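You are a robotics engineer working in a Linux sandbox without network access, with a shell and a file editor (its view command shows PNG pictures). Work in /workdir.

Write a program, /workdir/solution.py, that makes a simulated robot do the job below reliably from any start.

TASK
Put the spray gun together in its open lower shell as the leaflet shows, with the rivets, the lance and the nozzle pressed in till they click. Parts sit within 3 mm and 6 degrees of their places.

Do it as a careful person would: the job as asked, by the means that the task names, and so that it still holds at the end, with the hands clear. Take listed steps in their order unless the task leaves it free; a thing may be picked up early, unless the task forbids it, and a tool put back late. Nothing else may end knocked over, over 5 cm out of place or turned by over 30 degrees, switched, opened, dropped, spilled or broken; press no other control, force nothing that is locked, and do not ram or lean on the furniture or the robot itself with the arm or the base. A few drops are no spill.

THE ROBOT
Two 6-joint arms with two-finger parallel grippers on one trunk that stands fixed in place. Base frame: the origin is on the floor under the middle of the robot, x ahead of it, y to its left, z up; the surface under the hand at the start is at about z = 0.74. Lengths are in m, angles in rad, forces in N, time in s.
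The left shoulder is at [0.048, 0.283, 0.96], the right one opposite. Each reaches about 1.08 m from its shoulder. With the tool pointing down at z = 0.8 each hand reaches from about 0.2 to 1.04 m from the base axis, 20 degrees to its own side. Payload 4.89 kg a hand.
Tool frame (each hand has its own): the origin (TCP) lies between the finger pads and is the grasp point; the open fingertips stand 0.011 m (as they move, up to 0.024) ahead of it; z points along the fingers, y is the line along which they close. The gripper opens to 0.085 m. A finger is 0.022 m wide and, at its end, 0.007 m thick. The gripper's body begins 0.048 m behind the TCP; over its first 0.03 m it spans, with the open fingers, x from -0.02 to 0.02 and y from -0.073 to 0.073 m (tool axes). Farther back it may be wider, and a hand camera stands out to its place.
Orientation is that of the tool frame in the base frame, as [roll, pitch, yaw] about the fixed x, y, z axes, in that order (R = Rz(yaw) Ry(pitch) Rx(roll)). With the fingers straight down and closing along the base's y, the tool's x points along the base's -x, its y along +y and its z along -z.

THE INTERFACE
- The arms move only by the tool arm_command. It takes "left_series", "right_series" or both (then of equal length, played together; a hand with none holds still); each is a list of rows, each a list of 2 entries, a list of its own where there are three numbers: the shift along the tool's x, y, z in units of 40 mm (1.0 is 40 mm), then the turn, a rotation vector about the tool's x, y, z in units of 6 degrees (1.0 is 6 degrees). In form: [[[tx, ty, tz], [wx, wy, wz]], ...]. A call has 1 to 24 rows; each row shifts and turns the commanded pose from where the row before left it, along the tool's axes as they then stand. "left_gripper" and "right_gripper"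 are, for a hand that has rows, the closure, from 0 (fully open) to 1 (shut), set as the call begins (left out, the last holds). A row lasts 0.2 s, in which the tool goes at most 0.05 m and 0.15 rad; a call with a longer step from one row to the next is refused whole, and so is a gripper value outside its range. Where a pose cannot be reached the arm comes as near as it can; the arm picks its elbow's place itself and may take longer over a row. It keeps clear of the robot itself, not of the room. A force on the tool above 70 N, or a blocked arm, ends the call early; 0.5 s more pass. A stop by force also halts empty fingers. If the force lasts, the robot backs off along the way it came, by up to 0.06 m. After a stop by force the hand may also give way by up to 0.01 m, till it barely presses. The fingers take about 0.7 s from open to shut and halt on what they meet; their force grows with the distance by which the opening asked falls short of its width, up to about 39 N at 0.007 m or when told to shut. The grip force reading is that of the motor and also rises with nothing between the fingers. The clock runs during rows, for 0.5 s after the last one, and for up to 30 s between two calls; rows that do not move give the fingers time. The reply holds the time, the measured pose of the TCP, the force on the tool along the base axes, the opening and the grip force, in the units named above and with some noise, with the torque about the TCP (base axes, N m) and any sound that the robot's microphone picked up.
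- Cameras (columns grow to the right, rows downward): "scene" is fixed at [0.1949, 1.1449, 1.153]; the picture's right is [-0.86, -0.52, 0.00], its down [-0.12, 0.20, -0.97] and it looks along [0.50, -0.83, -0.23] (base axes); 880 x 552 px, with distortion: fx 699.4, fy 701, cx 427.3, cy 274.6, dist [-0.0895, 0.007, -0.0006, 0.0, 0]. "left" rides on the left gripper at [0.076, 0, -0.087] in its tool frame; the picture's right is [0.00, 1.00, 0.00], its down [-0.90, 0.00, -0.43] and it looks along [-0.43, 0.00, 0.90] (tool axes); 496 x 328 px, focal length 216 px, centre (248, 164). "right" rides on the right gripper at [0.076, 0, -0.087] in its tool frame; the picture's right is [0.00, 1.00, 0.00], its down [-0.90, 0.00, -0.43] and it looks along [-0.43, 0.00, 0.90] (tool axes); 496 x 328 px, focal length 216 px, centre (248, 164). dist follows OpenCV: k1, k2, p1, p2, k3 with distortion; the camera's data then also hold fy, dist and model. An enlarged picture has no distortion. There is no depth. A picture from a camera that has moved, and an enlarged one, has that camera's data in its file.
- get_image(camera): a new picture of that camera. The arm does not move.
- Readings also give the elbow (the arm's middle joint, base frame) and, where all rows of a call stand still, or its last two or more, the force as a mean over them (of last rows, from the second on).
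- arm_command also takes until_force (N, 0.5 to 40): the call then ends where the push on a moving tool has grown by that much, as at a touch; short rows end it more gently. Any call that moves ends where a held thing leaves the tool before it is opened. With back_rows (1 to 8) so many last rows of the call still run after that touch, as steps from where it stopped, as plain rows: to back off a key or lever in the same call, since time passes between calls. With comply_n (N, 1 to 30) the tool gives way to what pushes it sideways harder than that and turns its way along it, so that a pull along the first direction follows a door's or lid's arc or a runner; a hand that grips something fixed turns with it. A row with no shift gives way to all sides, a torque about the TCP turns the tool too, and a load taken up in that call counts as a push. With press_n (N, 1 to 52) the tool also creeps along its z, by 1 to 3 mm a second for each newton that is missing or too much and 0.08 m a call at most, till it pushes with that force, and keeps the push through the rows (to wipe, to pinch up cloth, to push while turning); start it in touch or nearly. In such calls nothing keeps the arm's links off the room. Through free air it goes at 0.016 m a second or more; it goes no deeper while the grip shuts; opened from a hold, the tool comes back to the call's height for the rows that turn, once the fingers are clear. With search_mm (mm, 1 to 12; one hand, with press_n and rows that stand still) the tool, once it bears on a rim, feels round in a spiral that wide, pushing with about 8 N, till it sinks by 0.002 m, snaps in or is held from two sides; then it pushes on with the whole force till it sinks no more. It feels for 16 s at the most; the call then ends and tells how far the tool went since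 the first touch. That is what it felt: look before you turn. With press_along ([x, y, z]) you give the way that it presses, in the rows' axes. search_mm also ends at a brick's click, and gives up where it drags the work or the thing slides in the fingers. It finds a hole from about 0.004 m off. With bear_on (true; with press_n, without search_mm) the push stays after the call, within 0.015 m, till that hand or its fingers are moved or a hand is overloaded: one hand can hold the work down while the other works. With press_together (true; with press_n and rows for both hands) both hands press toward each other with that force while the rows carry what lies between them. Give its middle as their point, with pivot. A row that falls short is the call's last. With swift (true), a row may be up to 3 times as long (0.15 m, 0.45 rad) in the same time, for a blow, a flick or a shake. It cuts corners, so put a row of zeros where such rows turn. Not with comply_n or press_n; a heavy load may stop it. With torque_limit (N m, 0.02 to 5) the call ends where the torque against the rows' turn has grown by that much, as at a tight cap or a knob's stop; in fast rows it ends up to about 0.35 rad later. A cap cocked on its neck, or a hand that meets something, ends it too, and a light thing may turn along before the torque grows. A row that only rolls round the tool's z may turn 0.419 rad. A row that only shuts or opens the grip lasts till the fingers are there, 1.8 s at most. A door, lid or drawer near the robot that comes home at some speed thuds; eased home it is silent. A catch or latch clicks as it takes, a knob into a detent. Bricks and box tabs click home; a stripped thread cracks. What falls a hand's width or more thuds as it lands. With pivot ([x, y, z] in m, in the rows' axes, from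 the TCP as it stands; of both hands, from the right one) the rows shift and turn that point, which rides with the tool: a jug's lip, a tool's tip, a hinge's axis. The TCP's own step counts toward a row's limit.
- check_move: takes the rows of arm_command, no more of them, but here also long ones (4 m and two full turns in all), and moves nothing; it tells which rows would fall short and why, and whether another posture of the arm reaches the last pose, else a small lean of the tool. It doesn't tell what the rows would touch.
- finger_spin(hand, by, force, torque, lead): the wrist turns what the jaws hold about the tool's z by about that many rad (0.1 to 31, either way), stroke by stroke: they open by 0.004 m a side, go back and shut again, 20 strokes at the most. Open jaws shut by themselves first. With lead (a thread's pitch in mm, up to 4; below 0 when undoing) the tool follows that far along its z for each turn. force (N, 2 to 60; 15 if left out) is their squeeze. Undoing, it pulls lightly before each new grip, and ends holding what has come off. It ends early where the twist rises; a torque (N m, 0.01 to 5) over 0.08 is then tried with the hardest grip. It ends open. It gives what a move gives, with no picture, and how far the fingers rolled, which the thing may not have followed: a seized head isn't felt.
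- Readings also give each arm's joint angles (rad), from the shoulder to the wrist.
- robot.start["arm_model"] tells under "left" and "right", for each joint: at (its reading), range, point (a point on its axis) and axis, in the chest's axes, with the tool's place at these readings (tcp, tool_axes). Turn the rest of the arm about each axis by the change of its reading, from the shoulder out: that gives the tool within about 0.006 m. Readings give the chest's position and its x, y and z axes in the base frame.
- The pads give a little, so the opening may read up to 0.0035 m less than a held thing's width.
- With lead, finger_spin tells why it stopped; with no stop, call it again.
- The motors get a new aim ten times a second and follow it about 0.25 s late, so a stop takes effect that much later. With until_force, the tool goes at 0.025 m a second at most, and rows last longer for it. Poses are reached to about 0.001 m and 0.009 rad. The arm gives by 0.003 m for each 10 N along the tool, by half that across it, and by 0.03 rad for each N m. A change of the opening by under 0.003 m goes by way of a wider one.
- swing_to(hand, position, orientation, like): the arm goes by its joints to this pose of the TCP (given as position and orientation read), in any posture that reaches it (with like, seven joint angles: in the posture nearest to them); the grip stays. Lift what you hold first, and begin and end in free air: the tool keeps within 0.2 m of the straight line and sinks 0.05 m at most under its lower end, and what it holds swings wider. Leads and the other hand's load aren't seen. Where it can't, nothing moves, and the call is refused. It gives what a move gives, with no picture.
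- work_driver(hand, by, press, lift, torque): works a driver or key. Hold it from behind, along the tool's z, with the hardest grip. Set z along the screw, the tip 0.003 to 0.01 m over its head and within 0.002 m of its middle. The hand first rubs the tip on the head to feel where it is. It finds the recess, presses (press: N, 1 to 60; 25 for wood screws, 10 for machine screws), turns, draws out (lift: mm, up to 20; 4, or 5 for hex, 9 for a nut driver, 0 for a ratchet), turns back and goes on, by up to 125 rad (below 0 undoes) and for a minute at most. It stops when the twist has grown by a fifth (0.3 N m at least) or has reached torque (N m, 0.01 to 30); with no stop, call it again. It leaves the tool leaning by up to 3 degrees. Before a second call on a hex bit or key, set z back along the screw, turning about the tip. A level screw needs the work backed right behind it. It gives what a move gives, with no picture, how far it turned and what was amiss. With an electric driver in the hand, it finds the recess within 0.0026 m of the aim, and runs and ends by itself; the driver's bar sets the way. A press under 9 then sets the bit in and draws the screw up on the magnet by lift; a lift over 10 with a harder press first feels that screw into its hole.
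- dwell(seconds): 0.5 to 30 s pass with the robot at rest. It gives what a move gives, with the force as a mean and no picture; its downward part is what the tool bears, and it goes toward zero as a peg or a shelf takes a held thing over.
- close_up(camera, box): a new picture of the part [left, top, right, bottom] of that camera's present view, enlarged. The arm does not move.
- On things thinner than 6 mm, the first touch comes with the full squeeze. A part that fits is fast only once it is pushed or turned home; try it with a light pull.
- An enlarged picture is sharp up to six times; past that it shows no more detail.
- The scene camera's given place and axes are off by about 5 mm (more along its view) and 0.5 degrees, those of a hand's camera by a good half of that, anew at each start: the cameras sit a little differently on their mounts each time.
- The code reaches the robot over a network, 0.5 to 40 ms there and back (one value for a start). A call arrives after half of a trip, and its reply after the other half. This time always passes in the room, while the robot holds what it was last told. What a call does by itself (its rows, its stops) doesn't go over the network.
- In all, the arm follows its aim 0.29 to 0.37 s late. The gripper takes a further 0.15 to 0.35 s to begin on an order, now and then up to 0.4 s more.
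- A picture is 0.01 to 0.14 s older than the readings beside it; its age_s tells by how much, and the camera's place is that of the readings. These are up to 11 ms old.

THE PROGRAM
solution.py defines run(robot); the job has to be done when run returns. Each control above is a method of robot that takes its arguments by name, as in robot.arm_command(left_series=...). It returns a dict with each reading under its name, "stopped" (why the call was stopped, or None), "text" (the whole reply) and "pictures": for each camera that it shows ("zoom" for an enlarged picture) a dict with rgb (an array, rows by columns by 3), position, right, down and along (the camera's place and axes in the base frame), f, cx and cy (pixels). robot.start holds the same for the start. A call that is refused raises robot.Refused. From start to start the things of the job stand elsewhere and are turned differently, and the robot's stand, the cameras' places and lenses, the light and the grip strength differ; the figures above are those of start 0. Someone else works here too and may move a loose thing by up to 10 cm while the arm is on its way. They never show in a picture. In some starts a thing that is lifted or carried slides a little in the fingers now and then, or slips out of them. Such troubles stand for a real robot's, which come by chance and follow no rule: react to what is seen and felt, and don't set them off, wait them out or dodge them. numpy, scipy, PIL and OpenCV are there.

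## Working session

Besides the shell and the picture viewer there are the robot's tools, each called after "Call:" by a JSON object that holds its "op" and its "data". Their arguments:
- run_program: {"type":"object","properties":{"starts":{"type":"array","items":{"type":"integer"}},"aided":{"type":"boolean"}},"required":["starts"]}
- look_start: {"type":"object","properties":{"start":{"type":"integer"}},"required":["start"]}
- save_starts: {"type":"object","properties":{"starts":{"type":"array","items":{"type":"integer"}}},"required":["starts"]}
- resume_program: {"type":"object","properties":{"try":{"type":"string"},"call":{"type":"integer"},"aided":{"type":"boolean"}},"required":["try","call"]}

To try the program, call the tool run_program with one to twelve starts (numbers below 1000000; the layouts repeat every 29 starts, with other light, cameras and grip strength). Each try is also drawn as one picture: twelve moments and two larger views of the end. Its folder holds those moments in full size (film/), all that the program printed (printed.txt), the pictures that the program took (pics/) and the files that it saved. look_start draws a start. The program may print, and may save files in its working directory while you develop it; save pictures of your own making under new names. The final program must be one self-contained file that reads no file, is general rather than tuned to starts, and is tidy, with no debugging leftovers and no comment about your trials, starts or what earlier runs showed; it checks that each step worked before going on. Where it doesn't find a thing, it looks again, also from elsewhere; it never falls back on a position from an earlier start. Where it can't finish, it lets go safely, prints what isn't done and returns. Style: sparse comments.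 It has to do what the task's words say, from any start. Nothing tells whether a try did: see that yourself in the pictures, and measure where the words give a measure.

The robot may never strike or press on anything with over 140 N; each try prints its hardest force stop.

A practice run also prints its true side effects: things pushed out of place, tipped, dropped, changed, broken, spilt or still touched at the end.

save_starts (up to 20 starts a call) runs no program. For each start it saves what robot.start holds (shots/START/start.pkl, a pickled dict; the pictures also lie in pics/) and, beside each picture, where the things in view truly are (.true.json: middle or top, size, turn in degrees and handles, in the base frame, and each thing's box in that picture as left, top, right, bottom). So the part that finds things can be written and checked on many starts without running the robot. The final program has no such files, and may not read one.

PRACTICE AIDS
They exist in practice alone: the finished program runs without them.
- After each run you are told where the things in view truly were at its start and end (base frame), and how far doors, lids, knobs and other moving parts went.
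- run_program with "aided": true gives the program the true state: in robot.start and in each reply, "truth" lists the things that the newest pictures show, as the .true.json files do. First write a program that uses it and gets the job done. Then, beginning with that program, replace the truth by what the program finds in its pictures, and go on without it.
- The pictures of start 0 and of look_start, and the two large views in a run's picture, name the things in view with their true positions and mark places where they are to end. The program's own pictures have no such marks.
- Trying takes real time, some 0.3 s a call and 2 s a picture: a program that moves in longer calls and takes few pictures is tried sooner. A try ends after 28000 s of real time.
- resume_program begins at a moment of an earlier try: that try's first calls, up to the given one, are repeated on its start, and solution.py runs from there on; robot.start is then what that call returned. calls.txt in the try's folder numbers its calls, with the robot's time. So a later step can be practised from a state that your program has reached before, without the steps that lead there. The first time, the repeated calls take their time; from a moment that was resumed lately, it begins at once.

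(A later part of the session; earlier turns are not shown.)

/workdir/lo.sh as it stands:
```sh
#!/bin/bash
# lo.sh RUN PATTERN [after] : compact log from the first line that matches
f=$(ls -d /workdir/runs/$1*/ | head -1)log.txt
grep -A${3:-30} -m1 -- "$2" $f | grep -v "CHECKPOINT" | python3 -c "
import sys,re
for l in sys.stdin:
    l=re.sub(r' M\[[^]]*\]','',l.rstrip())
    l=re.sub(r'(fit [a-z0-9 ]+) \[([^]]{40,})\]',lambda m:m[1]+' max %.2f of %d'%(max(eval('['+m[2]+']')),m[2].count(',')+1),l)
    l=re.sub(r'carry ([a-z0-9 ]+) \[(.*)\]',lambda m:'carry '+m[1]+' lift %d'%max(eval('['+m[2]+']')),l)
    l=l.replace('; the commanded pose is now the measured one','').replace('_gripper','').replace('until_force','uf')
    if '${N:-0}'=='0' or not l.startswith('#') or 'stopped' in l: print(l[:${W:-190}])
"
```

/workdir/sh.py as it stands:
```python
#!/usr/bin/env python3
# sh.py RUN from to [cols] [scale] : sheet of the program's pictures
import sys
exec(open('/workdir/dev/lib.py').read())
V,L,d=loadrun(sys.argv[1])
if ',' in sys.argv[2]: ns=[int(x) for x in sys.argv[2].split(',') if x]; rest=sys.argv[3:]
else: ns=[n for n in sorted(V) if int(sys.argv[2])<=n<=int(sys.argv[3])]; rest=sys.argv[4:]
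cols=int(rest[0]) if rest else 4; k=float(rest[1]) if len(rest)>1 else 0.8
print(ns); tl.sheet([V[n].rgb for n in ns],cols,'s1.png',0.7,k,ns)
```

Call:
{"op": "run_program", "data": {"starts": [100,101,102,103,104,105,106,107,108,109,110,111], "aided": true}}

```text
start 100: the program ran to its end; ended at 805 s after 535 calls; force stops 0; side effects: none; picture: runs/045_start100/film.png
truly, at the start (base frame, m): lower gun shell middle [0.838, 0.022, 0.754], turned -83.0 degrees; gun valve pipe middle [0.759, 0.326, 0.751], turned 102.0 degrees; gun trigger middle [0.747, 0.277, 0.75], turned -83.0 degrees; trigger lock middle [0.796, 0.405, 0.75], turned -121.0 degrees; top gun shell middle [0.758, -0.267, 0.748], turned -81.0 degrees; push rivet middle [0.93, -0.137, 0.76], turned 180.0 degrees; push rivet middle [0.93, -0.173, 0.76], turned 180.0 degrees; push rivet middle [0.93, -0.209, 0.76], turned 180.0 degrees; push rivet middle [0.93, -0.245, 0.76], turned 180.0 degrees; push rivet middle [0.93, -0.281, 0.76], turned 180.0 degrees; short lance middle [0.647, 0.027, 0.751], turned 25.0 degrees; lance nozzle middle [0.93, -0.338, 0.773], turned -167.0 degrees; black lead middle [0.693, -0.436, 0.743]; black plug middle [0.78, -0.415, 0.746], turned -90.0 degrees; black plug middle [0.78, -0.457, 0.746], turned -90.0 degrees; red lead middle [0.697, -0.53, 0.743]
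truly, at the end (base frame, m): lower gun shell middle [0.748, 0.049, 0.754], turned 90.0 degrees; gun valve pipe middle [0.771, 0.035, 0.756], turned -34.0 degrees; gun trigger middle [0.75, 0.059, 0.754], turned 91.0 degrees; trigger lock middle [0.812, 0.105, 0.755], turned 90.0 degrees; top gun shell middle [0.748, 0.049, 0.764], turned 90.0 degrees; push rivet middle [0.756, 0.105, 0.762], turned 180.0 degrees; push rivet middle [0.669, 0.07, 0.762], turned 179.0 degrees; push rivet middle [0.823, 0.011, 0.762], turned 180.0 degrees; push rivet middle [0.671, -0.041, 0.762], turned -180.0 degrees; push rivet middle [0.701, -0.02, 0.762], turned 179.0 degrees; short lance middle [0.686, -0.168, 0.756], turned -4.0 degrees; lance nozzle middle [0.686, -0.265, 0.756], turned 113.0 degrees; black lead middle [0.693, -0.436, 0.743]; black plug middle [0.78, -0.415, 0.746], turned -90.0 degrees; red lead middle [0.697, -0.53, 0.743]; black plug middle [0.78, -0.457, 0.746], turned -90.0 degrees
the trigger lock does not go in; trying again
done 787.7 527

start 101: the program ran to its end; ended at 747 s after 482 calls; force stops 0; side effects: none; picture: runs/045_start101/film.png
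truly, at the start (base frame, m): lower gun shell middle [0.892, 0.019, 0.754], turned -78.0 degrees; gun valve pipe middle [0.731, 0.297, 0.751], turned 99.0 degrees; gun trigger middle [0.671, 0.151, 0.75], turned -96.0 degrees; trigger lock middle [0.667, 0.26, 0.75], turned -72.0 degrees; top gun shell middle [0.748, -0.258, 0.748], turned -94.0 degrees; push rivet middle [0.93, -0.137, 0.76], turned 180.0 degrees; push rivet middle [0.93, -0.173, 0.76], turned 180.0 degrees; push rivet middle [0.93, -0.209, 0.76], turned 180.0 degrees; push rivet middle [0.93, -0.245, 0.76], turned 180.0 degrees; push rivet middle [0.93, -0.281, 0.76], turned 180.0 degrees; short lance middle [0.704, 0.0, 0.751], turned 9.0 degrees; lance nozzle middle [0.93, -0.338, 0.773], turned -167.0 degrees; black lead middle [0.693, -0.436, 0.743]; black plug middle [0.78, -0.415, 0.746], turned -90.0 degrees; black plug middle [0.78, -0.457, 0.746], turned -90.0 degrees; red plug middle [0.784, -0.509, 0.746], turned -90.0 degrees
truly, at the end (base frame, m): lower gun shell middle [0.744, 0.047, 0.754], turned 90.0 degrees; gun valve pipe middle [0.767, 0.032, 0.756], turned -34.0 degrees; gun trigger middle [0.746, 0.056, 0.754], turned 89.0 degrees; trigger lock middle [0.808, 0.102, 0.755], turned 90.0 degrees; top gun shell middle [0.744, 0.047, 0.764], turned 90.0 degrees; push rivet middle [0.752, 0.103, 0.762], turned 178.0 degrees; push rivet middle [0.665, 0.068, 0.762], turned -177.0 degrees; push rivet middle [0.818, 0.008, 0.762], turned -180.0 degrees; push rivet middle [0.666, -0.043, 0.762], turned 180.0 degrees; push rivet middle [0.696, -0.022, 0.762], turned 179.0 degrees; short lance middle [0.68, -0.17, 0.756], turned -51.0 degrees; lance nozzle middle [0.679, -0.266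, 0.756], turned 133.0 degrees; black lead middle [0.693, -0.436, 0.743]; black plug middle [0.78, -0.415, 0.746], turned -90.0 degrees; red lead middle [0.697, -0.53, 0.743]; black plug middle [0.78, -0.457, 0.746], turned -90.0 degrees
done 729.9 474

start 102: the program ran to its end; ended at 721 s after 477 calls; force stops 0; side effects: none; picture: runs/045_start102/film.png
truly, at the start (base frame, m): lower gun shell middle [0.873, 0.019, 0.754], turned -100.0 degrees; gun valve pipe middle [0.76, 0.304, 0.751], turned 118.0 degrees; gun trigger middle [0.673, 0.248, 0.75], turned -90.0 degrees; trigger lock middle [0.746, 0.338, 0.75], turned -112.0 degrees; top gun shell middle [0.747, -0.242, 0.748], turned -98.0 degrees; push rivet middle [0.93, -0.137, 0.76], turned 180.0 degrees; push rivet middle [0.93, -0.173, 0.76], turned 180.0 degrees; push rivet middle [0.93, -0.209, 0.76], turned 180.0 degrees; push rivet middle [0.93, -0.245, 0.76], turned 180.0 degrees; push rivet middle [0.93, -0.281, 0.76], turned 180.0 degrees; short lance middle [0.648, 0.01, 0.751], turned 33.0 degrees; lance nozzle middle [0.93, -0.338, 0.773], turned -167.0 degrees; black lead middle [0.693, -0.436, 0.743]; black plug middle [0.78, -0.415, 0.746], turned -90.0 degrees; black plug middle [0.78, -0.457, 0.746], turned -90.0 degrees; red lead middle [0.697, -0.53, 0.743]
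truly, at the end (base frame, m): lower gun shell middle [0.749, 0.05, 0.754], turned 90.0 degrees; gun valve pipe middle [0.771, 0.036, 0.756], turned -34.0 degrees; gun trigger middle [0.751, 0.06, 0.754], turned 90.0 degrees; trigger lock middle [0.812, 0.106, 0.755], turned 92.0 degrees; top gun shell middle [0.749, 0.05, 0.764], turned 90.0 degrees; push rivet middle [0.756, 0.106, 0.762], turned 179.0 degrees; push rivet middle [0.669, 0.07, 0.762], turned 180.0 degrees; push rivet middle [0.823, 0.012, 0.762], turned -176.0 degrees; push rivet middle [0.672, -0.041, 0.762], turned 179.0 degrees; push rivet middle [0.702, -0.019, 0.762], turned 179.0 degrees; short lance middle [0.687, -0.168, 0.756], turned -40.0 degrees; lance nozzle middle [0.687, -0.264, 0.756], turned 76.0 degrees; black lead middle [0.693, -0.436, 0.743]; black plug middle [0.78, -0.415, 0.746], turned -90.0 degrees; red lead middle [0.697, -0.53, 0.743]; black plug middle [0.78, -0.457, 0.746], turned -90.0 degrees
done 703.4 469

start 103: the program ran to its end; ended at 702 s after 460 calls; force stops 0; side effects: none; picture: runs/045_start103/film.png
truly, at the start (base frame, m): lower gun shell middle [0.861, 0.042, 0.754], turned -82.0 degrees; gun valve pipe middle [0.719, 0.332, 0.751], turned 113.0 degrees; gun trigger middle [0.739, 0.281, 0.75], turned -49.0 degrees; trigger lock middle [0.829, 0.415, 0.75], turned -91.0 degrees; top gun shell middle [0.755, -0.253, 0.748], turned -91.0 degrees; push rivet middle [0.93, -0.137, 0.76], turned 180.0 degrees; push rivet middle [0.93, -0.173, 0.76], turned 180.0 degrees; push rivet middle [0.93, -0.209, 0.76], turned 180.0 degrees; push rivet middle [0.93, -0.245, 0.76], turned 180.0 degrees; push rivet middle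 [0.93, -0.281, 0.76], turned 180.0 degrees; short lance middle [0.699, 0.049, 0.751], turned 30.0 degrees; lance nozzle middle [0.93, -0.338, 0.773], turned -167.0 degrees
truly, at the end (base frame, m): lower gun shell middle [0.747, 0.048, 0.754], turned 90.0 degrees; gun valve pipe middle [0.77, 0.033, 0.756], turned -34.0 degrees; gun trigger middle [0.749, 0.058, 0.754], turned 90.0 degrees; trigger lock middle [0.811, 0.103, 0.755], turned 90.0 degrees; top gun shell middle [0.747, 0.048, 0.764], turned 90.0 degrees; push rivet middle [0.755, 0.104, 0.762], turned 178.0 degrees; push rivet middle [0.668, 0.069, 0.762], turned 180.0 degrees; push rivet middle [0.821, 0.009, 0.762], turned 180.0 degrees; push rivet middle [0.669, -0.042, 0.762], turned 179.0 degrees; push rivet middle [0.699, -0.021, 0.762], turned 179.0 degrees; short lance middle [0.684, -0.17, 0.756], turned -13.0 degrees; lance nozzle middle [0.684, -0.265, 0.756], turned 60.0 degrees; black lead middle [0.693, -0.436, 0.743]; black plug middle [0.78, -0.415, 0.746], turned -90.0 degrees; red lead middle [0.697, -0.53, 0.743]; black plug middle [0.78, -0.457, 0.746], turned -90.0 degrees
done 684.1 451

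start 104: the program ran to its end; ended at 725 s after 460 calls; force stops 0; side effects: none; picture: runs/045_start104/film.png
truly, at the start (base frame, m): lower gun shell middle [0.836, 0.013, 0.754], turned -82.0 degrees; gun valve pipe middle [0.765, 0.345, 0.751], turned 89.0 degrees; gun trigger middle [0.681, 0.165, 0.75], turned -87.0 degrees; trigger lock middle [0.724, 0.354, 0.75], turned -124.0 degrees; top gun shell middle [0.742, -0.263, 0.748], turned -99.0 degrees; push rivet middle [0.93, -0.137, 0.76], turned 180.0 degrees; push rivet middle [0.93, -0.173, 0.76], turned 180.0 degrees; push rivet middle [0.93, -0.209, 0.76], turned 180.0 degrees; push rivet middle [0.93, -0.245, 0.76], turned 180.0 degrees; push rivet middle [0.93, -0.281, 0.76], turned 180.0 degrees; short lance middle [0.666, -0.001, 0.751], turned 32.0 degrees; lance nozzle middle [0.93, -0.338, 0.773], turned -167.0 degrees; black lead middle [0.693, -0.436, 0.743]; black plug middle [0.78, -0.415, 0.746], turned -90.0 degrees; red lead middle [0.697, -0.53, 0.743]; black plug middle [0.78, -0.457, 0.746], turned -90.0 degrees
truly, at the end (base frame, m): lower gun shell middle [0.748, 0.046, 0.754], turned 89.0 degrees; gun valve pipe middle [0.77, 0.031, 0.756], turned -35.0 degrees; gun trigger middle [0.749, 0.055, 0.754], turned 90.0 degrees; trigger lock middle [0.812, 0.1, 0.755], turned 89.0 degrees; top gun shell middle [0.748, 0.045, 0.764], turned 89.0 degrees; push rivet middle [0.756, 0.101, 0.762], turned 179.0 degrees; push rivet middle [0.669, 0.067, 0.762], turned 179.0 degrees; push rivet middle [0.821, 0.006, 0.762], turned 179.0 degrees; push rivet middle [0.669, -0.044, 0.762], turned 179.0 degrees; push rivet middle [0.699, -0.023, 0.762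], turned 179.0 degrees; short lance middle [0.682, -0.171, 0.756], turned -125.0 degrees; lance nozzle middle [0.681, -0.267, 0.756], turned 117.0 degrees; black lead middle [0.693, -0.436, 0.743]; black plug middle [0.78, -0.415, 0.746], turned -90.0 degrees; red lead middle [0.697, -0.53, 0.743]; black plug middle [0.78, -0.457, 0.746], turned -90.0 degrees
the trigger lock was not gripped; trying again
done 708.1 452

start 105: the program ran to its end; ended at 753 s after 498 calls; force stops 0; side effects: none; picture: runs/045_start105/film.png
truly, at the start (base frame, m): lower gun shell middle [0.8, 0.02, 0.754], turned -84.0 degrees; gun valve pipe middle [0.787, 0.302, 0.751], turned 109.0 degrees; gun trigger middle [0.8, 0.236, 0.75], turned -90.0 degrees; trigger lock middle [0.693, 0.242, 0.75], turned -67.0 degrees; top gun shell middle [0.76, -0.262, 0.748], turned -69.0 degrees; push rivet middle [0.93, -0.137, 0.76], turned 180.0 degrees; push rivet middle [0.93, -0.173, 0.76], turned 180.0 degrees; push rivet middle [0.93, -0.209, 0.76], turned 180.0 degrees; push rivet middle [0.93, -0.245, 0.76], turned 180.0 degrees; push rivet middle [0.93, -0.281, 0.76], turned 180.0 degrees; short lance middle [0.622, -0.018, 0.751], turned 14.0 degrees; lance nozzle middle [0.93, -0.338, 0.773], turned -167.0 degrees; black lead middle [0.693, -0.436, 0.743]; black plug middle [0.78, -0.415, 0.746], turned -90.0 degrees; black plug middle [0.78, -0.457, 0.746], turned -90.0 degrees; red lead middle [0.697, -0.53, 0.743]
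truly, at the end (base frame, m): lower gun shell middle [0.747, 0.048, 0.754], turned 90.0 degrees; gun valve pipe middle [0.77, 0.033, 0.756], turned -34.0 degrees; gun trigger middle [0.749, 0.058, 0.754], turned 90.0 degrees; trigger lock middle [0.811, 0.103, 0.755], turned 90.0 degrees; top gun shell middle [0.747, 0.048, 0.764], turned 90.0 degrees; push rivet middle [0.755, 0.104, 0.762], turned 179.0 degrees; push rivet middle [0.668, 0.069, 0.762], turned 179.0 degrees; push rivet middle [0.822, 0.009, 0.762], turned 179.0 degrees; push rivet middle [0.67, -0.042, 0.762], turned 175.0 degrees; push rivet middle [0.7, -0.021, 0.762], turned 178.0 degrees; short lance middle [0.684, -0.169, 0.756], turned -11.0 degrees; lance nozzle middle [0.684, -0.265, 0.756], turned 117.0 degrees; black lead middle [0.693, -0.436, 0.743]; black plug middle [0.78, -0.415, 0.746], turned -90.0 degrees; red lead middle [0.697, -0.53, 0.743]; black plug middle [0.78, -0.457, 0.746], turned -90.0 degrees
done 735.9 490

start 106: the program ran to its end; ended at 706 s after 467 calls; force stops 0; side effects: none; picture: runs/045_start106/film.png
truly, at the start (base frame, m): lower gun shell middle [0.841, 0.009, 0.754], turned -87.0 degrees; gun valve pipe middle [0.785, 0.288, 0.751], turned 93.0 degrees; gun trigger middle [0.799, 0.304, 0.75], turned -59.0 degrees; trigger lock middle [0.685, 0.265, 0.75], turned -117.0 degrees; top gun shell middle [0.773, -0.231, 0.748], turned -88.0 degrees; push rivet middle [0.93, -0.137, 0.76], turned 180.0 degrees; push rivet middle [0.93, -0.173, 0.76], turned 180.0 degrees; push rivet middle [0.93, -0.209, 0.76], turned 180.0 degrees; push rivet middle [0.93, -0.245, 0.76], turned 180.0 degrees; push rivet middle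 [0.93, -0.281, 0.76], turned 180.0 degrees; short lance middle [0.695, 0.02, 0.751], turned 25.0 degrees; lance nozzle middle [0.93, -0.338, 0.773], turned -167.0 degrees; black lead middle [0.693, -0.436, 0.743]; black plug middle [0.78, -0.415, 0.746], turned -90.0 degrees; black plug middle [0.78, -0.457, 0.746], turned -90.0 degrees; red lead middle [0.697, -0.53, 0.743]
truly, at the end (base frame, m): lower gun shell middle [0.75, 0.049, 0.754], turned 90.0 degrees; gun valve pipe middle [0.773, 0.034, 0.756], turned -34.0 degrees; gun trigger middle [0.752, 0.059, 0.754], turned 91.0 degrees; trigger lock middle [0.814, 0.104, 0.755], turned 90.0 degrees; top gun shell middle [0.75, 0.049, 0.764], turned 90.0 degrees; push rivet middle [0.758, 0.105, 0.762], turned 179.0 degrees; push rivet middle [0.671, 0.07, 0.762], turned -180.0 degrees; push rivet middle [0.825, 0.01, 0.762], turned -179.0 degrees; push rivet middle [0.672, -0.041, 0.762], turned -179.0 degrees; push rivet middle [0.702, -0.02, 0.762], turned 179.0 degrees; short lance middle [0.686, -0.168, 0.756], turned -15.0 degrees; lance nozzle middle [0.685, -0.264, 0.756], turned 69.0 degrees; black lead middle [0.693, -0.436, 0.743]; black plug middle [0.78, -0.415, 0.746], turned -90.0 degrees; red lead middle [0.697, -0.53, 0.743]; black plug middle [0.78, -0.457, 0.746], turned -90.0 degrees
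the trigger was not gripped; trying again
done 689.2 459

start 107: the program ran to its end; ended at 285 s after 199 calls; force stops 0; side effects: none; picture: runs/045_start107/film.png
truly, at the start (base frame, m): lower gun shell middle [0.823, 0.012, 0.754], turned -82.0 degrees; gun valve pipe middle [0.781, 0.297, 0.751], turned 97.0 degrees; gun trigger middle [0.758, 0.307, 0.75], turned -110.0 degrees; trigger lock middle [0.723, 0.391, 0.75], turned -125.0 degrees; top gun shell middle [0.763, -0.264, 0.748], turned -78.0 degrees; push rivet middle [0.93, -0.137, 0.76], turned 180.0 degrees; push rivet middle [0.93, -0.173, 0.76], turned 180.0 degrees; push rivet middle [0.93, -0.209, 0.76], turned 180.0 degrees; push rivet middle [0.93, -0.245, 0.76], turned 180.0 degrees; push rivet middle [0.93, -0.281, 0.76], turned 180.0 degrees; short lance middle [0.664, 0.026, 0.751], turned 24.0 degrees; lance nozzle middle [0.93, -0.338, 0.773], turned -167.0 degrees; black lead middle [0.693, -0.436, 0.743]; black plug middle [0.78, -0.415, 0.746], turned -90.0 degrees; black plug middle [0.78, -0.457, 0.746], turned -90.0 degrees; red lead middle [0.697, -0.53, 0.743]
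truly, at the end (base frame, m): lower gun shell middle [0.807, 0.39, 0.767], turned -133.0 degrees; gun valve pipe middle [0.8, 0.415, 0.772], turned -63.0 degrees; gun trigger middle [0.763, 0.441, 0.75], turned -66.0 degrees; trigger lock middle [0.722, 0.393, 0.773], turned -127.0 degrees; top gun shell middle [0.763, -0.264, 0.748], turned -78.0 degrees; push rivet middle [0.93, -0.137, 0.76], turned 180.0 degrees; push rivet middle [0.93, -0.173, 0.76], turned 180.0 degrees; push rivet middle [0.93, -0.209, 0.76], turned 180.0 degrees; push rivet middle [0.93, -0.245, 0.76], turned 180.0 degrees; push rivet middle [0.93, -0.281, 0.76], turned 180.0 degrees; short lance middle [0.664, 0.026, 0.751], turned 24.0 degrees; lance nozzle middle [0.93, -0.338, 0.773], turned -167.0 degrees; black lead middle [0.693, -0.436, 0.743]; black plug middle [0.78, -0.415, 0.746], turned -90.0 degrees; red lead middle [0.697, -0.53, 0.743]; black plug middle [0.78, -0.457, 0.746], turned -90.0 degrees
the lower shell is not where it was; trying again
trouble 3 fitting the trigger lock Trouble('the lower shell was not found')

start 108: the program ran to its end; ended at 676 s after 437 calls; force stops 0; side effects: none; picture: runs/045_start108/film.png
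truly, at the start (base frame, m): lower gun shell middle [0.831, 0.02, 0.754], turned -78.0 degrees; gun valve pipe middle [0.844, 0.351, 0.751], turned 106.0 degrees; gun trigger middle [0.707, 0.181, 0.75], turned -88.0 degrees; trigger lock middle [0.656, 0.258, 0.75], turned -62.0 degrees; top gun shell middle [0.786, -0.274, 0.748], turned -94.0 degrees; push rivet middle [0.93, -0.137, 0.76], turned 180.0 degrees; push rivet middle [0.93, -0.173, 0.76], turned 180.0 degrees; push rivet middle [0.93, -0.209, 0.76], turned 180.0 degrees; push rivet middle [0.93, -0.245, 0.76], turned 180.0 degrees; push rivet middle [0.93, -0.281, 0.76], turned 180.0 degrees; short lance middle [0.677, 0.014, 0.751], turned 11.0 degrees; lance nozzle middle [0.93, -0.338, 0.773], turned -167.0 degrees; black lead middle [0.693, -0.436, 0.743]; black plug middle [0.78, -0.415, 0.746], turned -90.0 degrees; black plug middle [0.78, -0.457, 0.746], turned -90.0 degrees
truly, at the end (base frame, m): lower gun shell middle [0.748, 0.046, 0.754], turned 89.0 degrees; gun valve pipe middle [0.771, 0.031, 0.756], turned -35.0 degrees; gun trigger middle [0.75, 0.055, 0.754], turned 90.0 degrees; trigger lock middle [0.812, 0.1, 0.755], turned 89.0 degrees; top gun shell middle [0.748, 0.046, 0.764], turned 89.0 degrees; push rivet middle [0.756, 0.101, 0.762], turned 177.0 degrees; push rivet middle [0.669, 0.067, 0.762], turned 173.0 degrees; push rivet middle [0.822, 0.006, 0.762], turned 179.0 degrees; push rivet middle [0.669, -0.044, 0.762], turned 178.0 degrees; push rivet middle [0.7, -0.023, 0.762], turned 179.0 degrees; short lance middle [0.683, -0.171, 0.756], turned -11.0 degrees; lance nozzle middle [0.682, -0.267, 0.756], turned 86.0 degrees; black lead middle [0.693, -0.436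, 0.743]; black plug middle [0.78, -0.415, 0.746], turned -90.0 degrees; red lead middle [0.697, -0.53, 0.743]; black plug middle [0.78, -0.457, 0.746], turned -90.0 degrees
done 658.1 428

start 109: the program ran to its end; ended at 750 s after 490 calls; force stops 0; side effects: none; picture: runs/045_start109/film.png
truly, at the start (base frame, m): lower gun shell middle [0.84, 0.01, 0.754], turned -89.0 degrees; gun valve pipe middle [0.758, 0.269, 0.751], turned 105.0 degrees; gun trigger middle [0.677, 0.224, 0.75], turned -53.0 degrees; trigger lock middle [0.79, 0.348, 0.75], turned -70.0 degrees; top gun shell middle [0.742, -0.248, 0.748], turned -79.0 degrees; push rivet middle [0.93, -0.137, 0.76], turned 180.0 degrees; push rivet middle [0.93, -0.173, 0.76], turned 180.0 degrees; push rivet middle [0.93, -0.209, 0.76], turned 180.0 degrees; push rivet middle [0.93, -0.245, 0.76], turned 180.0 degrees; push rivet middle [0.93, -0.281, 0.76], turned 180.0 degrees; short lance middle [0.671, -0.017, 0.751], turned -13.0 degrees; lance nozzle middle [0.93, -0.338, 0.773], turned -167.0 degrees; black lead middle [0.693, -0.436, 0.743]; black plug middle [0.78, -0.415, 0.746], turned -90.0 degrees; black plug middle [0.78, -0.457, 0.746], turned -90.0 degrees
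truly, at the end (base frame, m): lower gun shell middle [0.749, 0.05, 0.754], turned 91.0 degrees; gun valve pipe middle [0.772, 0.036, 0.756], turned -33.0 degrees; gun trigger middle [0.751, 0.059, 0.754], turned 91.0 degrees; trigger lock middle [0.812, 0.106, 0.755], turned 92.0 degrees; top gun shell middle [0.749, 0.05, 0.764], turned 91.0 degrees; push rivet middle [0.756, 0.106, 0.762], turned -179.0 degrees; push rivet middle [0.669, 0.069, 0.762], turned -165.0 degrees; push rivet middle [0.824, 0.012, 0.762], turned -179.0 degrees; push rivet middle [0.673, -0.041, 0.762], turned -178.0 degrees; push rivet middle [0.702, -0.02, 0.762], turned 178.0 degrees; short lance middle [0.689, -0.168, 0.756], turned -99.0 degrees; lance nozzle middle [0.69, -0.264, 0.755], turned 139.0 degrees; black lead middle [0.693, -0.436, 0.743]; black plug middle [0.78, -0.415, 0.746], turned -90.0 degrees; red lead middle [0.697, -0.53, 0.743]; black plug middle [0.78, -0.457, 0.746], turned -90.0 degrees
done 732.9 482

start 110: the program ran to its end; ended at 763 s after 512 calls; force stops 0; side effects: none; picture: runs/045_start110/film.png
truly, at the start (base frame, m): lower gun shell middle [0.844, 0.035, 0.754], turned -77.0 degrees; gun valve pipe middle [0.854, 0.325, 0.751], turned 119.0 degrees; gun trigger middle [0.699, 0.279, 0.75], turned -124.0 degrees; trigger lock middle [0.663, 0.406, 0.75], turned -102.0 degrees; top gun shell middle [0.729, -0.256, 0.748], turned -86.0 degrees; push rivet middle [0.93, -0.137, 0.76], turned 180.0 degrees; push rivet middle [0.93, -0.173, 0.76], turned 180.0 degrees; push rivet middle [0.93, -0.209, 0.76], turned 180.0 degrees; push rivet middle [0.93, -0.245, 0.76], turned 180.0 degrees; push rivet middle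 [0.93, -0.281, 0.76], turned 180.0 degrees; short lance middle [0.655, 0.089, 0.751], turned 30.0 degrees; lance nozzle middle [0.93, -0.338, 0.773], turned -167.0 degrees; green lead middle [0.701, -0.624, 0.743]; red lead middle [0.697, -0.53, 0.743]
truly, at the end (base frame, m): lower gun shell middle [0.745, 0.047, 0.754], turned 89.0 degrees; gun valve pipe middle [0.768, 0.032, 0.756], turned -35.0 degrees; gun trigger middle [0.747, 0.056, 0.754], turned 89.0 degrees; trigger lock middle [0.81, 0.102, 0.755], turned 90.0 degrees; top gun shell middle [0.745, 0.047, 0.764], turned 90.0 degrees; push rivet middle [0.753, 0.103, 0.762], turned 178.0 degrees; push rivet middle [0.666, 0.068, 0.762], turned 178.0 degrees; push rivet middle [0.819, 0.007, 0.762], turned 179.0 degrees; push rivet middle [0.667, -0.043, 0.762], turned -179.0 degrees; push rivet middle [0.697, -0.022, 0.762], turned 179.0 degrees; short lance middle [0.681, -0.17, 0.756], turned -24.0 degrees; lance nozzle middle [0.68, -0.266, 0.756], turned 150.0 degrees; black lead middle [0.693, -0.436, 0.743]; black plug middle [0.78, -0.415, 0.746], turned -90.0 degrees; red lead middle [0.697, -0.53, 0.743]; black plug middle [0.78, -0.457, 0.746], turned -90.0 degrees
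done 745.8 504

start 111: the program ran to its end; ended at 686 s after 464 calls; force stops 0; side effects: none; picture: runs/045_start111/film.png
truly, at the start (base frame, m): lower gun shell middle [0.808, 0.009, 0.754], turned -92.0 degrees; gun valve pipe middle [0.795, 0.314, 0.751], turned 130.0 degrees; gun trigger middle [0.748, 0.309, 0.75], turned -70.0 degrees; trigger lock middle [0.784, 0.411, 0.75], turned -119.0 degrees; top gun shell middle [0.764, -0.27, 0.748], turned -91.0 degrees; push rivet middle [0.93, -0.137, 0.76], turned 180.0 degrees; push rivet middle [0.93, -0.173, 0.76], turned 180.0 degrees; push rivet middle [0.93, -0.209, 0.76], turned 180.0 degrees; push rivet middle [0.93, -0.245, 0.76], turned 180.0 degrees; push rivet middle [0.93, -0.281, 0.76], turned 180.0 degrees; short lance middle [0.634, 0.003, 0.751], turned 5.0 degrees; lance nozzle middle [0.93, -0.338, 0.773], turned -167.0 degrees; black lead middle [0.693, -0.436, 0.743]; black plug middle [0.78, -0.415, 0.746], turned -90.0 degrees
truly, at the end (base frame, m): lower gun shell middle [0.747, 0.05, 0.754], turned 90.0 degrees; gun valve pipe middle [0.77, 0.036, 0.756], turned -34.0 degrees; gun trigger middle [0.749, 0.059, 0.754], turned 91.0 degrees; trigger lock middle [0.811, 0.105, 0.755], turned 91.0 degrees; top gun shell middle [0.748, 0.049, 0.764], turned 90.0 degrees; push rivet middle [0.755, 0.105, 0.762], turned 179.0 degrees; push rivet middle [0.668, 0.069, 0.762], turned -180.0 degrees; push rivet middle [0.822, 0.011, 0.762], turned 180.0 degrees; push rivet middle [0.671, -0.042, 0.762], turned -180.0 degrees; push rivet middle [0.701, -0.02, 0.762], turned 178.0 degrees; short lance middle [0.685, -0.168, 0.756], turned -22.0 degrees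; lance nozzle middle [0.686, -0.264, 0.756], turned 106.0 degrees; black lead middle [0.693, -0.436, 0.743]; black plug middle [0.78, -0.415, 0.746], turned -90.0 degrees; red lead middle [0.697, -0.53, 0.743]; black plug middle [0.78, -0.457, 0.746], turned -90.0 degrees
done 669.0 456
```

```bash
cd /workdir; python3 /tmp/st.py 045 | cut -c1-420; W=170 ./lo.sh 045_start107 'in valve pipe' 45
```

```text
045_start100 Fmax 8.5 | stuck trigger lock 2.9 ; stuck trigger lock 3.0 ; stuck trigger lock 21.8 ; stuck trigger lock 21.0 ; stuck trigger lock 3.3 ; stuck trigger lock 3.3 ; stuck trigger lock 22.5 ; stuck trigger lock 3.2 ; MISHAP the trigger lock does not go in ; aside lance right [640.12 -190.43 750.49 yaw -75.00 tilt 0.0
     rivets 5 off: []
045_start101 Fmax 9.9 | stuck trigger 19.5 ; stuck trigger 19.5 ; stuck trigger 19.3 ; aside lance right [620.00 -190.45 751.78 yaw -90.00 tilt 0.0
     rivets 5 off: ['lance -217,64,16 -141', 'nozzle -313,65,16 42']
045_start102 Fmax 10.6 | aside lance right [660.32 -160.32 751.49 yaw -45.00 tilt 0.0 ; sight rivet 3 [0.5, 0.74] ; SLID rivet 3 [-0.67, 1.39, 0.25, 3.71, 1.52, -0.45] ; stuck lance 8.8 ; sight lance [0.76, 0.29]
     rivets 5 off: ['lock 56,-63,15 2']
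045_start103 Fmax 14.3 | sight valve pipe [0.86, 0.52] ; stuck trigger 21.4 ; aside lance right [680.32 -160.32 751.06 yaw -45.00 tilt 0.0
     rivets 5 off: []
045_start104 Fmax 12.9 | MISHAP the trigger lock was not gripped ; stuck trigger 20.6 ; aside lance right [660.32 -160.32 750.95 yaw -45.00 tilt 0.0
     rivets 5 off: ['shell -1,-0,24 0']
045_start105 Fmax 14.9 | aside trigger left [829.15 285.33 739.98 yaw -90.00 tilt 0.0 ; stuck trigger 20.5 ; aside lance right [620.00 -190.45 751.41 yaw -90.00 tilt 0.0 ; sight rivet 2 [0.54, 0.8]
     rivets 5 off: []
045_start106 Fmax 12.0 | MISHAP the trigger was not gripped ; aside lance right [680.32 -160.32 751.41 yaw -45.00 tilt 0.0 ; stuck rivet 2 23.7
     rivets 5 off: ['lance -217,64,16 -105', 'nozzle -313,65,16 -20']
045_start107 Fmax 26.7 | stuck trigger lock 5.7 ; sight trigger lock [0.54, 0.01] ; sight trigger lock [0.86, 0.46] ; SLID trigger lock [-0.96, -0.85, 1.77, -4.2, -1.34, -0.66] ; sight trigger lock [0.55, 0.44] ; sight trigger lock [0.74, 0.14] ; sight trigger lock [0.93, 0.19] ; sight trigger lock [0.61, 0.15] ; sight trigger lock [0.95, 0.12] ; sight trigger lock [0.64, 0.42] ; MISHAP the lower shell is not where i
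     rivets 5 off: ['shell 0,0,27 0', 'pipe -14,-22,32 70', 'trigger -7,-67,10 67', 'lock 56,-64,33 6', 'shell 508,414,8 54', 'rivet 302,449,20 -46', 'rivet 328,474,20 -46', 'rivet 354,498,20 -46', 'rivet 381,523,20 -46', 'rivet 407,548,20 -46', 'lance 364,144,11 157', 'nozzle 449,586,33 -33']
045_start108 Fmax 12.5 | aside lance right [620.00 -190.45 751.04 yaw -90.00 tilt 0.0
     rivets 5 off: []
045_start109 Fmax 14.6 | SLID top shell [-1.22, 0.1, 5.06, 0.41, 0.63, -0.08] ; aside lance right [699.57 -160.12 751.60 yaw -165.00 tilt 0. ; stuck rivet 3 23.0
     rivets 5 off: ['lance -217,64,16 170', 'nozzle -313,64,15 48']
045_start110 Fmax 7.5 | stuck trigger 21.1 ; stuck trigger 21.9 ; stuck trigger 21.2 ; aside lance right [660.12 -190.43 751.57 yaw -75.00 tilt 0.0 ; stuck lance 9.0 ; sight lance [0.73, 0.26]
     rivets 5 off: ['lance -218,60,16 -113', 'nozzle -314,60,16 60']
045_start111 Fmax 13.0 | stuck trigger 21.1 ; stuck trigger 20.4 ; stuck trigger 21.1 ; aside lance right [620.00 -190.45 751.54 yaw -90.00 tilt 0.0 ; stuck rivet 4 23.6
     rivets 5 off: ['shell -1,-1,24 0']
   in valve pipe 0.1 [1.18, 0.19, 0.08, -0.14, 0.12, -0.32]
#68 t84.1 l n7 {'left': 0.63} p[891.2, -27.5, 783.9] F[0.3, -0.3, -0.4] w32.5 g0
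#69 t85.6 l n4 {} p[889.2, -16.7, 804.8] F[-0.3, -0.8, 0.4] w32.5 g0
#70 t87.7 l n7 {'left': 0.0} p[886.1, 3.5, 849.4] F[-0.3, -0.1, -0.1] w85.2 g0
   seated valve pipe [0.91 0.76] [0.14, -0.23, 0.02, -0.04, -0.09, -0.3]
   choose trigger lock [0. 0. 0. 0. 0. 0.]
#74 t93.3 l n22 {'left': 0.0} p[724.7, 394.0, 861.9] F[0.0, 0.2, -0.2] w85.2 g0
   fit trigger lock [0.94, 0.94] [713.88 379.04 739.86 yaw -125.16 tilt -0.00 0.00] [0.4, -0.13, 0.0, 0.0, 0.0, 0.0]
#76 t95.3 l n6 {'left': 0.71} p[724.7, 394.0, 805.6] F[0.8, -0.3, 0.3] w24.3 g0
#77 t96.8 l n4 {} p[725.3, 395.1, 804.5] F[0.1, 0.5, -1.0] w24.3 g0
#78 t99.2 l n9 {'uf': 5} p[725.1, 396.5, 773.8] F[-0.6, 0.6, 0.0] w24.3 g0
#79 t101.9 l n7 {'left': 1.0} p[725.2, 396.2, 772.7] F[0.2, 1.3, -0.5] w9.1 g46
   off [0.55, -0.63, -2.16, -0.09, -0.17, 0.03]
   carry trigger lock lift 27
#80 t103.6 l n5 {'uf': 15} p[725.5, 396.2, 795.1] F[0.1, -0.2, 0.2] w9.1 g45
#81 t109.1 l n24 {} p[758.7, 43.2, 805.3] F[-0.3, 0.0, -0.1] w8.8 g45
#82 t111.9 l n11 {} p[766.8, -46.6, 807.3] F[0.4, -0.2, 2.4] w8.8 g45
   sight trigger lock [0.71 0.73] in hand [1.21, 0.03, 1.24, -0.03, -0.74, 0.02] host [-0.51, -0.28, -0.0, 0.0, 0.0, -0.09]
#85 t113.6 l n4 {} p[767.1, -46.0, 806.7] F[0.5, -1.1, 2.7] w8.8 g45
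#86 t115.0 l n4 {} p[767.8, -46.6, 805.9] F[-0.1, -0.8, 2.3] w8.8 g45
#87 t116.5 l n4 {} p[767.9, -44.5, 806.5] F[0.7, -1.0, 2.0] w8.8 g45
#88 t118.0 l n4 {} p[767.2, -45.4, 806.0] F[1.6, -0.4, 0.7] w8.8 g44
#89 t120.5 l n12 {'uf': 6} p[766.6, -45.8, 785.1] F[-0.4, 0.0, 0.3] w8.8 g45 stopped in row 10 (left hand): |
   in trigger lock 5.7 [0.31, -0.41, 5.67, 0.34, 0.03, -0.01]
#90 t122.7 l n8 {} p[767.1, -45.2, 807.3] F[-0.3, 0.7, -3.3] w9.2 g45
   sight trigger lock [0.54 0.01] in hand [-0.06, 0.03, 0.27, -0.02, 0.17, 0.02] host [-0.03, -0.0, 0.0, 0.0, 0.0, -0.0]
   sight trigger lock [0.86 0.46] in hand [-0.96, -0.85, 1.77, -4.2, -1.34, -0.66] host [-9.94, -3.64, 0.0, -0.0, -0.0, -3.41]
   sight trigger lock [0.55 0.44] in hand [-0.7, 0.05, 1.32, -0.05, -0.43, 0.02] host [-9.96, -3.46, 0.0, -0.0, -0.0, -3.58]
   carry trigger lock lift 9
#93 t124.3 l n2 {'uf': 15} p[769.8, -44.3, 816.0] F[0.4, 0.8, -3.1] w9.2 g45
#94 t126.3 l n7 {} p[758.3, -32.3, 807.7] F[0.6, 0.1, -2.9] w9.2 g45
   sight trigger lock [0.74 0.14] in hand [-0.09, -0.05, 0.16, 0.02, 0.2, -0.03] host [-0.92, -1.06, 0.0, -0.0, -0.0, -0.26]
   sight trigger lock [0.93 0.19] in hand [-0.48, -0.81, 0.81, -1.79, 0.14, 0.37] host [-4.53, -0.23, -0.0, -0.0, -0.0, -4.73]
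   sight trigger lock [0.77 0.6 ] in hand [-0.4, -0.04, 0.72, -0.0, -0.09, -0.03] host [-1.09, 9.01, -0.0, -0.0, -0.0, -11.57]
   carry trigger lock lift 8
#97 t127.9 l n2 {'uf': 15} p[756.6, -33.8, 816.2] F[0.0, -0.3, -3.4] w9.2 g45
#98 t130.0 l n7 {} p[756.9, -18.7, 809.1] F[-0.5, 0.3, -2.5] w9.7 g45
   sight trigger lock [0.61 0.15] in hand [0.1, -0.05, 0.01, 0.04, 0.16, -0.01] host [-1.35, -1.7, 0.0, -0.0, -0.0, -0.55]
   sight trigger lock [0.95 0.12] in hand [-0.04, -1.23, 0.19, -2.95, 0.29, 0.5] host [-3.83, -3.68, 0.0, -0.0, -0.0, -2.93]
   sight trigger lock [0.64 0.42] in hand [-0.02, -0.05, 0.2, 0.03, 0.04, -0.02] host [-0.06, 6.97, 0.0, -0.0, -0.0, -10.83]
   MISHAP the lower shell is not where it was
   carry trigger lock lift 22
#101 t131.6 l n2 {'uf': 15} p[757.7, -19.2, 818.1] F[0.1, -0.3, -3.2] w9.7 g45
#102 t137.0 l n24 {} p[725.9, 337.8, 811.8] F[0.2, -0.6, -2.3] w9.7 g45
```

View /workdir/runs/045_start107/film.png

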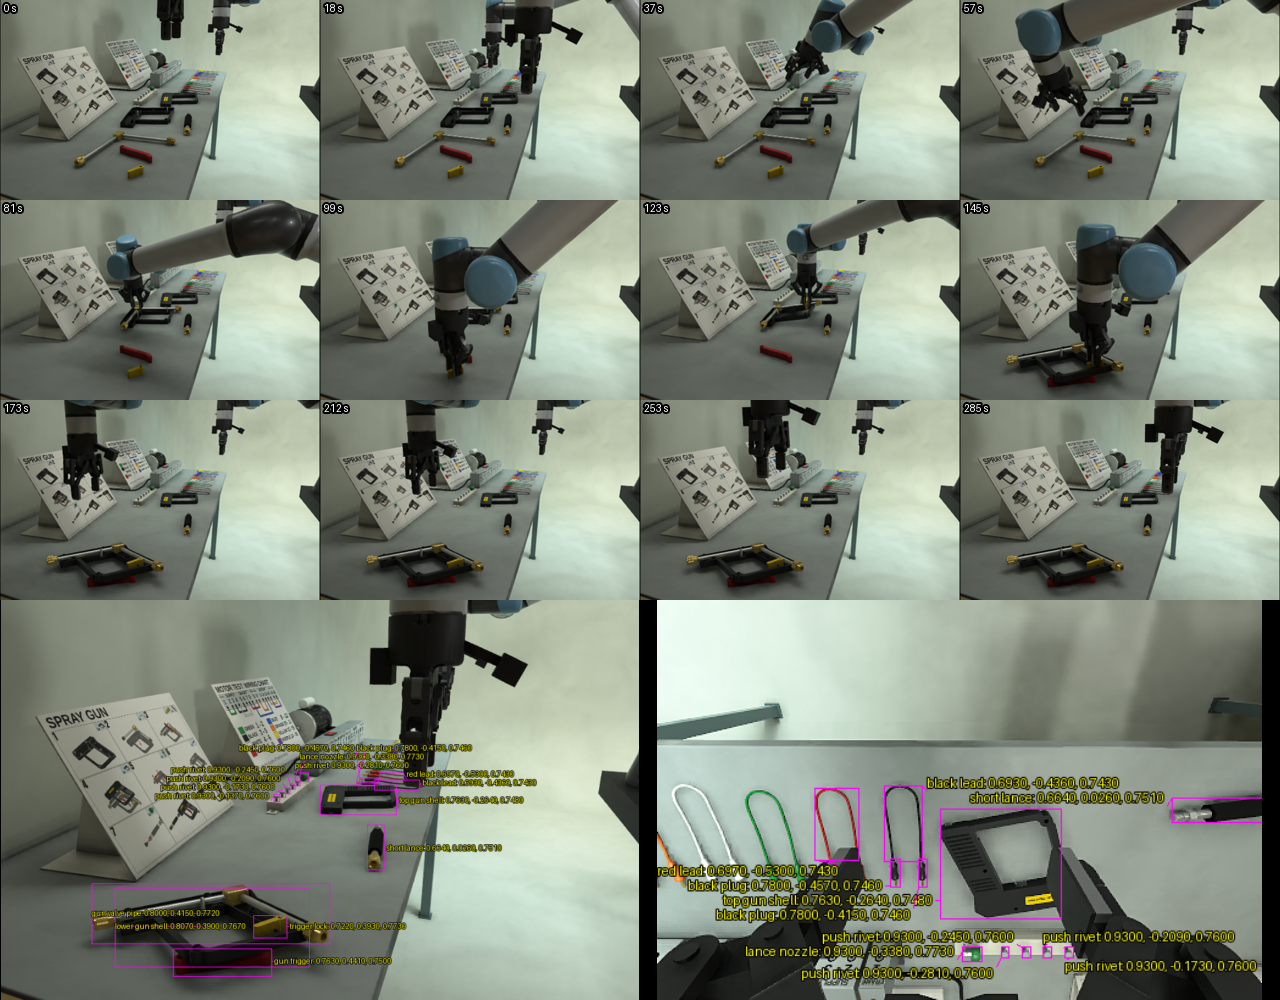

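```bash
cd /workdir; W=150 ./lo.sh 045_start100 'choose trigger lock' 22; grep 'in trigger lock\|sight trigger lock' runs/045_start100/log.txt | tail -4 | cut -c1-140; for r in runs/045*; do echo $r $(grep -A12 -m1 'choose trigger lock' $r/log.txt | grep ' off ' | head -1) $(grep -m1 'sight trigger lock' $r/log.txt | cut -c23-88) $(grep 'in trigger lock' $r/log.txt | awk '{print $4}'); done; python3 sh.py 045_start107 75,83,84,91,92 3 0.85
```

```text
   choose trigger lock [0. 0. 0. 0. 0. 0.]
#77 t95.5 l n22 {'left': 0.0} p[798.7, 410.5, 859.7] F[0.1, -0.2, 0.9] w85.1 g0
   fit trigger lock [0.94, 0.94] [788.28 392.01 739.06 yaw -120.84 tilt -0.00 -0.00] [0.33, 0.51, 0.0, -0.0, -0.0, 0.06]
#79 t97.5 l n6 {'left': 0.71} p[800.3, 409.9, 806.1] F[-0.6, -0.3, -0.2] w24.3 g0
#80 t98.9 l n4 {} p[798.9, 408.7, 803.7] F[0.5, 0.1, 0.5] w24.3 g0
#81 t101.3 l n9 {'uf': 5} p[797.5, 408.7, 772.6] F[-0.8, -0.2, -0.3] w24.3 g0
#82 t103.9 l n7 {'left': 1.0} p[797.5, 408.7, 772.7] F[0.1, 1.0, -0.7] w8.9 g33
   off [-0.94, -0.64, -1.36, 0.09, 0.0, -0.06]
   carry trigger lock lift 25
#83 t105.5 l n5 {'uf': 15} p[797.1, 408.8, 796.5] F[0.1, 0.1, -1.1] w8.9 g33
#84 t110.9 l n24 {} p[787.3, 52.0, 802.0] F[0.0, 0.5, -0.8] w8.9 g34
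#85 t113.7 l n11 {} p[783.0, -38.5, 806.3] F[0.4, -0.8, 0.5] w8.9 g34
   sight trigger lock [0.94 0.73] in hand [0.4, -0.01, -0.7, 0.05, 0.14, -0.03] host [-0.79, -0.26, 0.0, -0.0, -0.0, -0.14]
#88 t115.3 l n4 {} p[782.4, -37.7, 804.9] F[0.0, 0.2, -0.3] w8.9 g34
#89 t116.7 l n4 {} p[781.5, -38.4, 804.8] F[0.3, 0.5, 0.3] w8.9 g34
#90 t118.2 l n4 {} p[780.7, -37.6, 803.8] F[-0.8, 0.6, -1.5] w8.9 g34
#91 t119.5 l n4 {} p[781.6, -36.8, 804.8] F[-0.3, 0.3, -0.6] w8.9 g33
#92 t121.0 l n4 {} p[782.1, -37.8, 804.9] F[-0.3, 0.5, 0.6] w8.9 g34
#93 t122.4 l n4 {} p[781.6, -36.9, 804.0] F[-0.9, 0.2, -1.1] w8.9 g34
#94 t125.2 l n12 {'uf': 6} p[780.9, -37.6, 780.3] F[-0.1, 0.6, 1.4] w8.9 g34 stopped in row 11 (left hand): |
   in trigger lock 2.9 [0.12, -0.84, 2.88, -0.17, -0.25, -0.34]
#95 t127.4 l n8 {} p[781.9, -37.5, 804.0] F[-0.2, 0.5, 0.0] w8.9 g34
   sight trigger lock [0.94 0.74] in hand [0.25, 0.01, -0.42, 0.03, 0.06, -0.0] host [-0.03, -0.27, 0.0, -0.0, -0.0, -0.15]
   sight trigger lock [0.95 0.74] in hand [0.33, -0.03, 0.24, 0.07, 0.15, -0.08] host [-0.5, -0.56, 0.0, -0.0, 0.0, -0.56]
   sight trigger lock [0.95 0.75] in hand [0.02, 0.03, -0.02, -0.0, 0.03, -0.01] host [0.05, -0.04, 0.0, 0.0, 0.0, -0.04]
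   sight trigger lock [0.95 0.77] in hand [0.0, 0.04, -0.02, 0.01, 0.0, 0.02] host [0.01, 0.16, 0.0, 0.0, -0.0, 0.01]
   in trigger lock 1.7 [0.69, -0.2, 1.74, -0.03, 0.0, -0.13]
runs/045_start100 off [-0.94, -0.64, -1.36, 0.09, 0.0, -0.06] [0.94 0.73] in hand [0.4, -0.01, -0.7, 0.05, 0.14, -0.03] host [-0 2.9 3.0 21.8 21.0 3.3 3.3 22.5 3.2 1.7
runs/045_start101 off [-0.22, -1.58, -0.43, -0.19, 0.09, -0.12] [0.94 0.78] in hand [0.04, -0.19, -0.46, 0.23, 0.27, -0.15] host [ 1.1
runs/045_start102 off [-0.23, 0.55, -0.46, 0.09, -0.11, -0.25] [0.85 0.74] in hand [0.21, -0.0, -0.54, 0.07, 0.07, -0.02] host [- 0.9
runs/045_start103 off [0.63, -0.87, 0.77, 0.21, -0.0, 0.12] [0.81 0.73] in hand [0.24, -0.07, -0.52, 0.06, 0.98, -0.07] host [ 1.2
runs/045_start104 [0.95 0.77] in hand [0.25, 0.03, -0.38, 0.0, 0.96, -0.02] host [-0 1.6
runs/045_start105 off [0.85, 0.4, 0.12, 0.32, -0.0, 0.28] [0.94 0.72] in hand [0.26, -0.02, -0.56, 0.09, 0.0, -0.02] host [0 0.8
runs/045_start106 off [0.58, -0.67, 0.02, -0.03, -0.11, -0.02] [0.94 0.73] in hand [0.35, -0.07, -1.02, 0.06, 0.41, -0.08] host [ 1.6
runs/045_start107 off [0.55, -0.63, -2.16, -0.09, -0.17, 0.03] [0.71 0.73] in hand [1.21, 0.03, 1.24, -0.03, -0.74, 0.02] host [- 5.7
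runs/045_start108 off [-0.12, -1.03, 0.69, 0.09, 0.17, 0.06] [0.88 0.74] in hand [0.3, 0.24, -0.55, -0.23, 0.35, 0.26] host [0. 0.8
runs/045_start109 off [0.66, 0.14, 0.84, 0.09, -0.0, 0.06] [0.93 0.75] in hand [0.37, -0.19, -0.74, 0.16, 0.12, -0.19] host [ 1.1
runs/045_start110 off [0.31, 0.26, -0.63, 0.21, -0.0, 0.05] [0.82 0.72] in hand [0.16, 0.16, -0.61, -0.15, 0.64, 0.17] host [0 0.8
runs/045_start111 off [0.18, -1.19, 0.19, 0.03, -0.0, 0.22] [0.89 0.76] in hand [0.15, 0.15, -0.8, -0.13, 0.11, 0.13] host [0. 0.9
[75, 83, 84, 91, 92]
```

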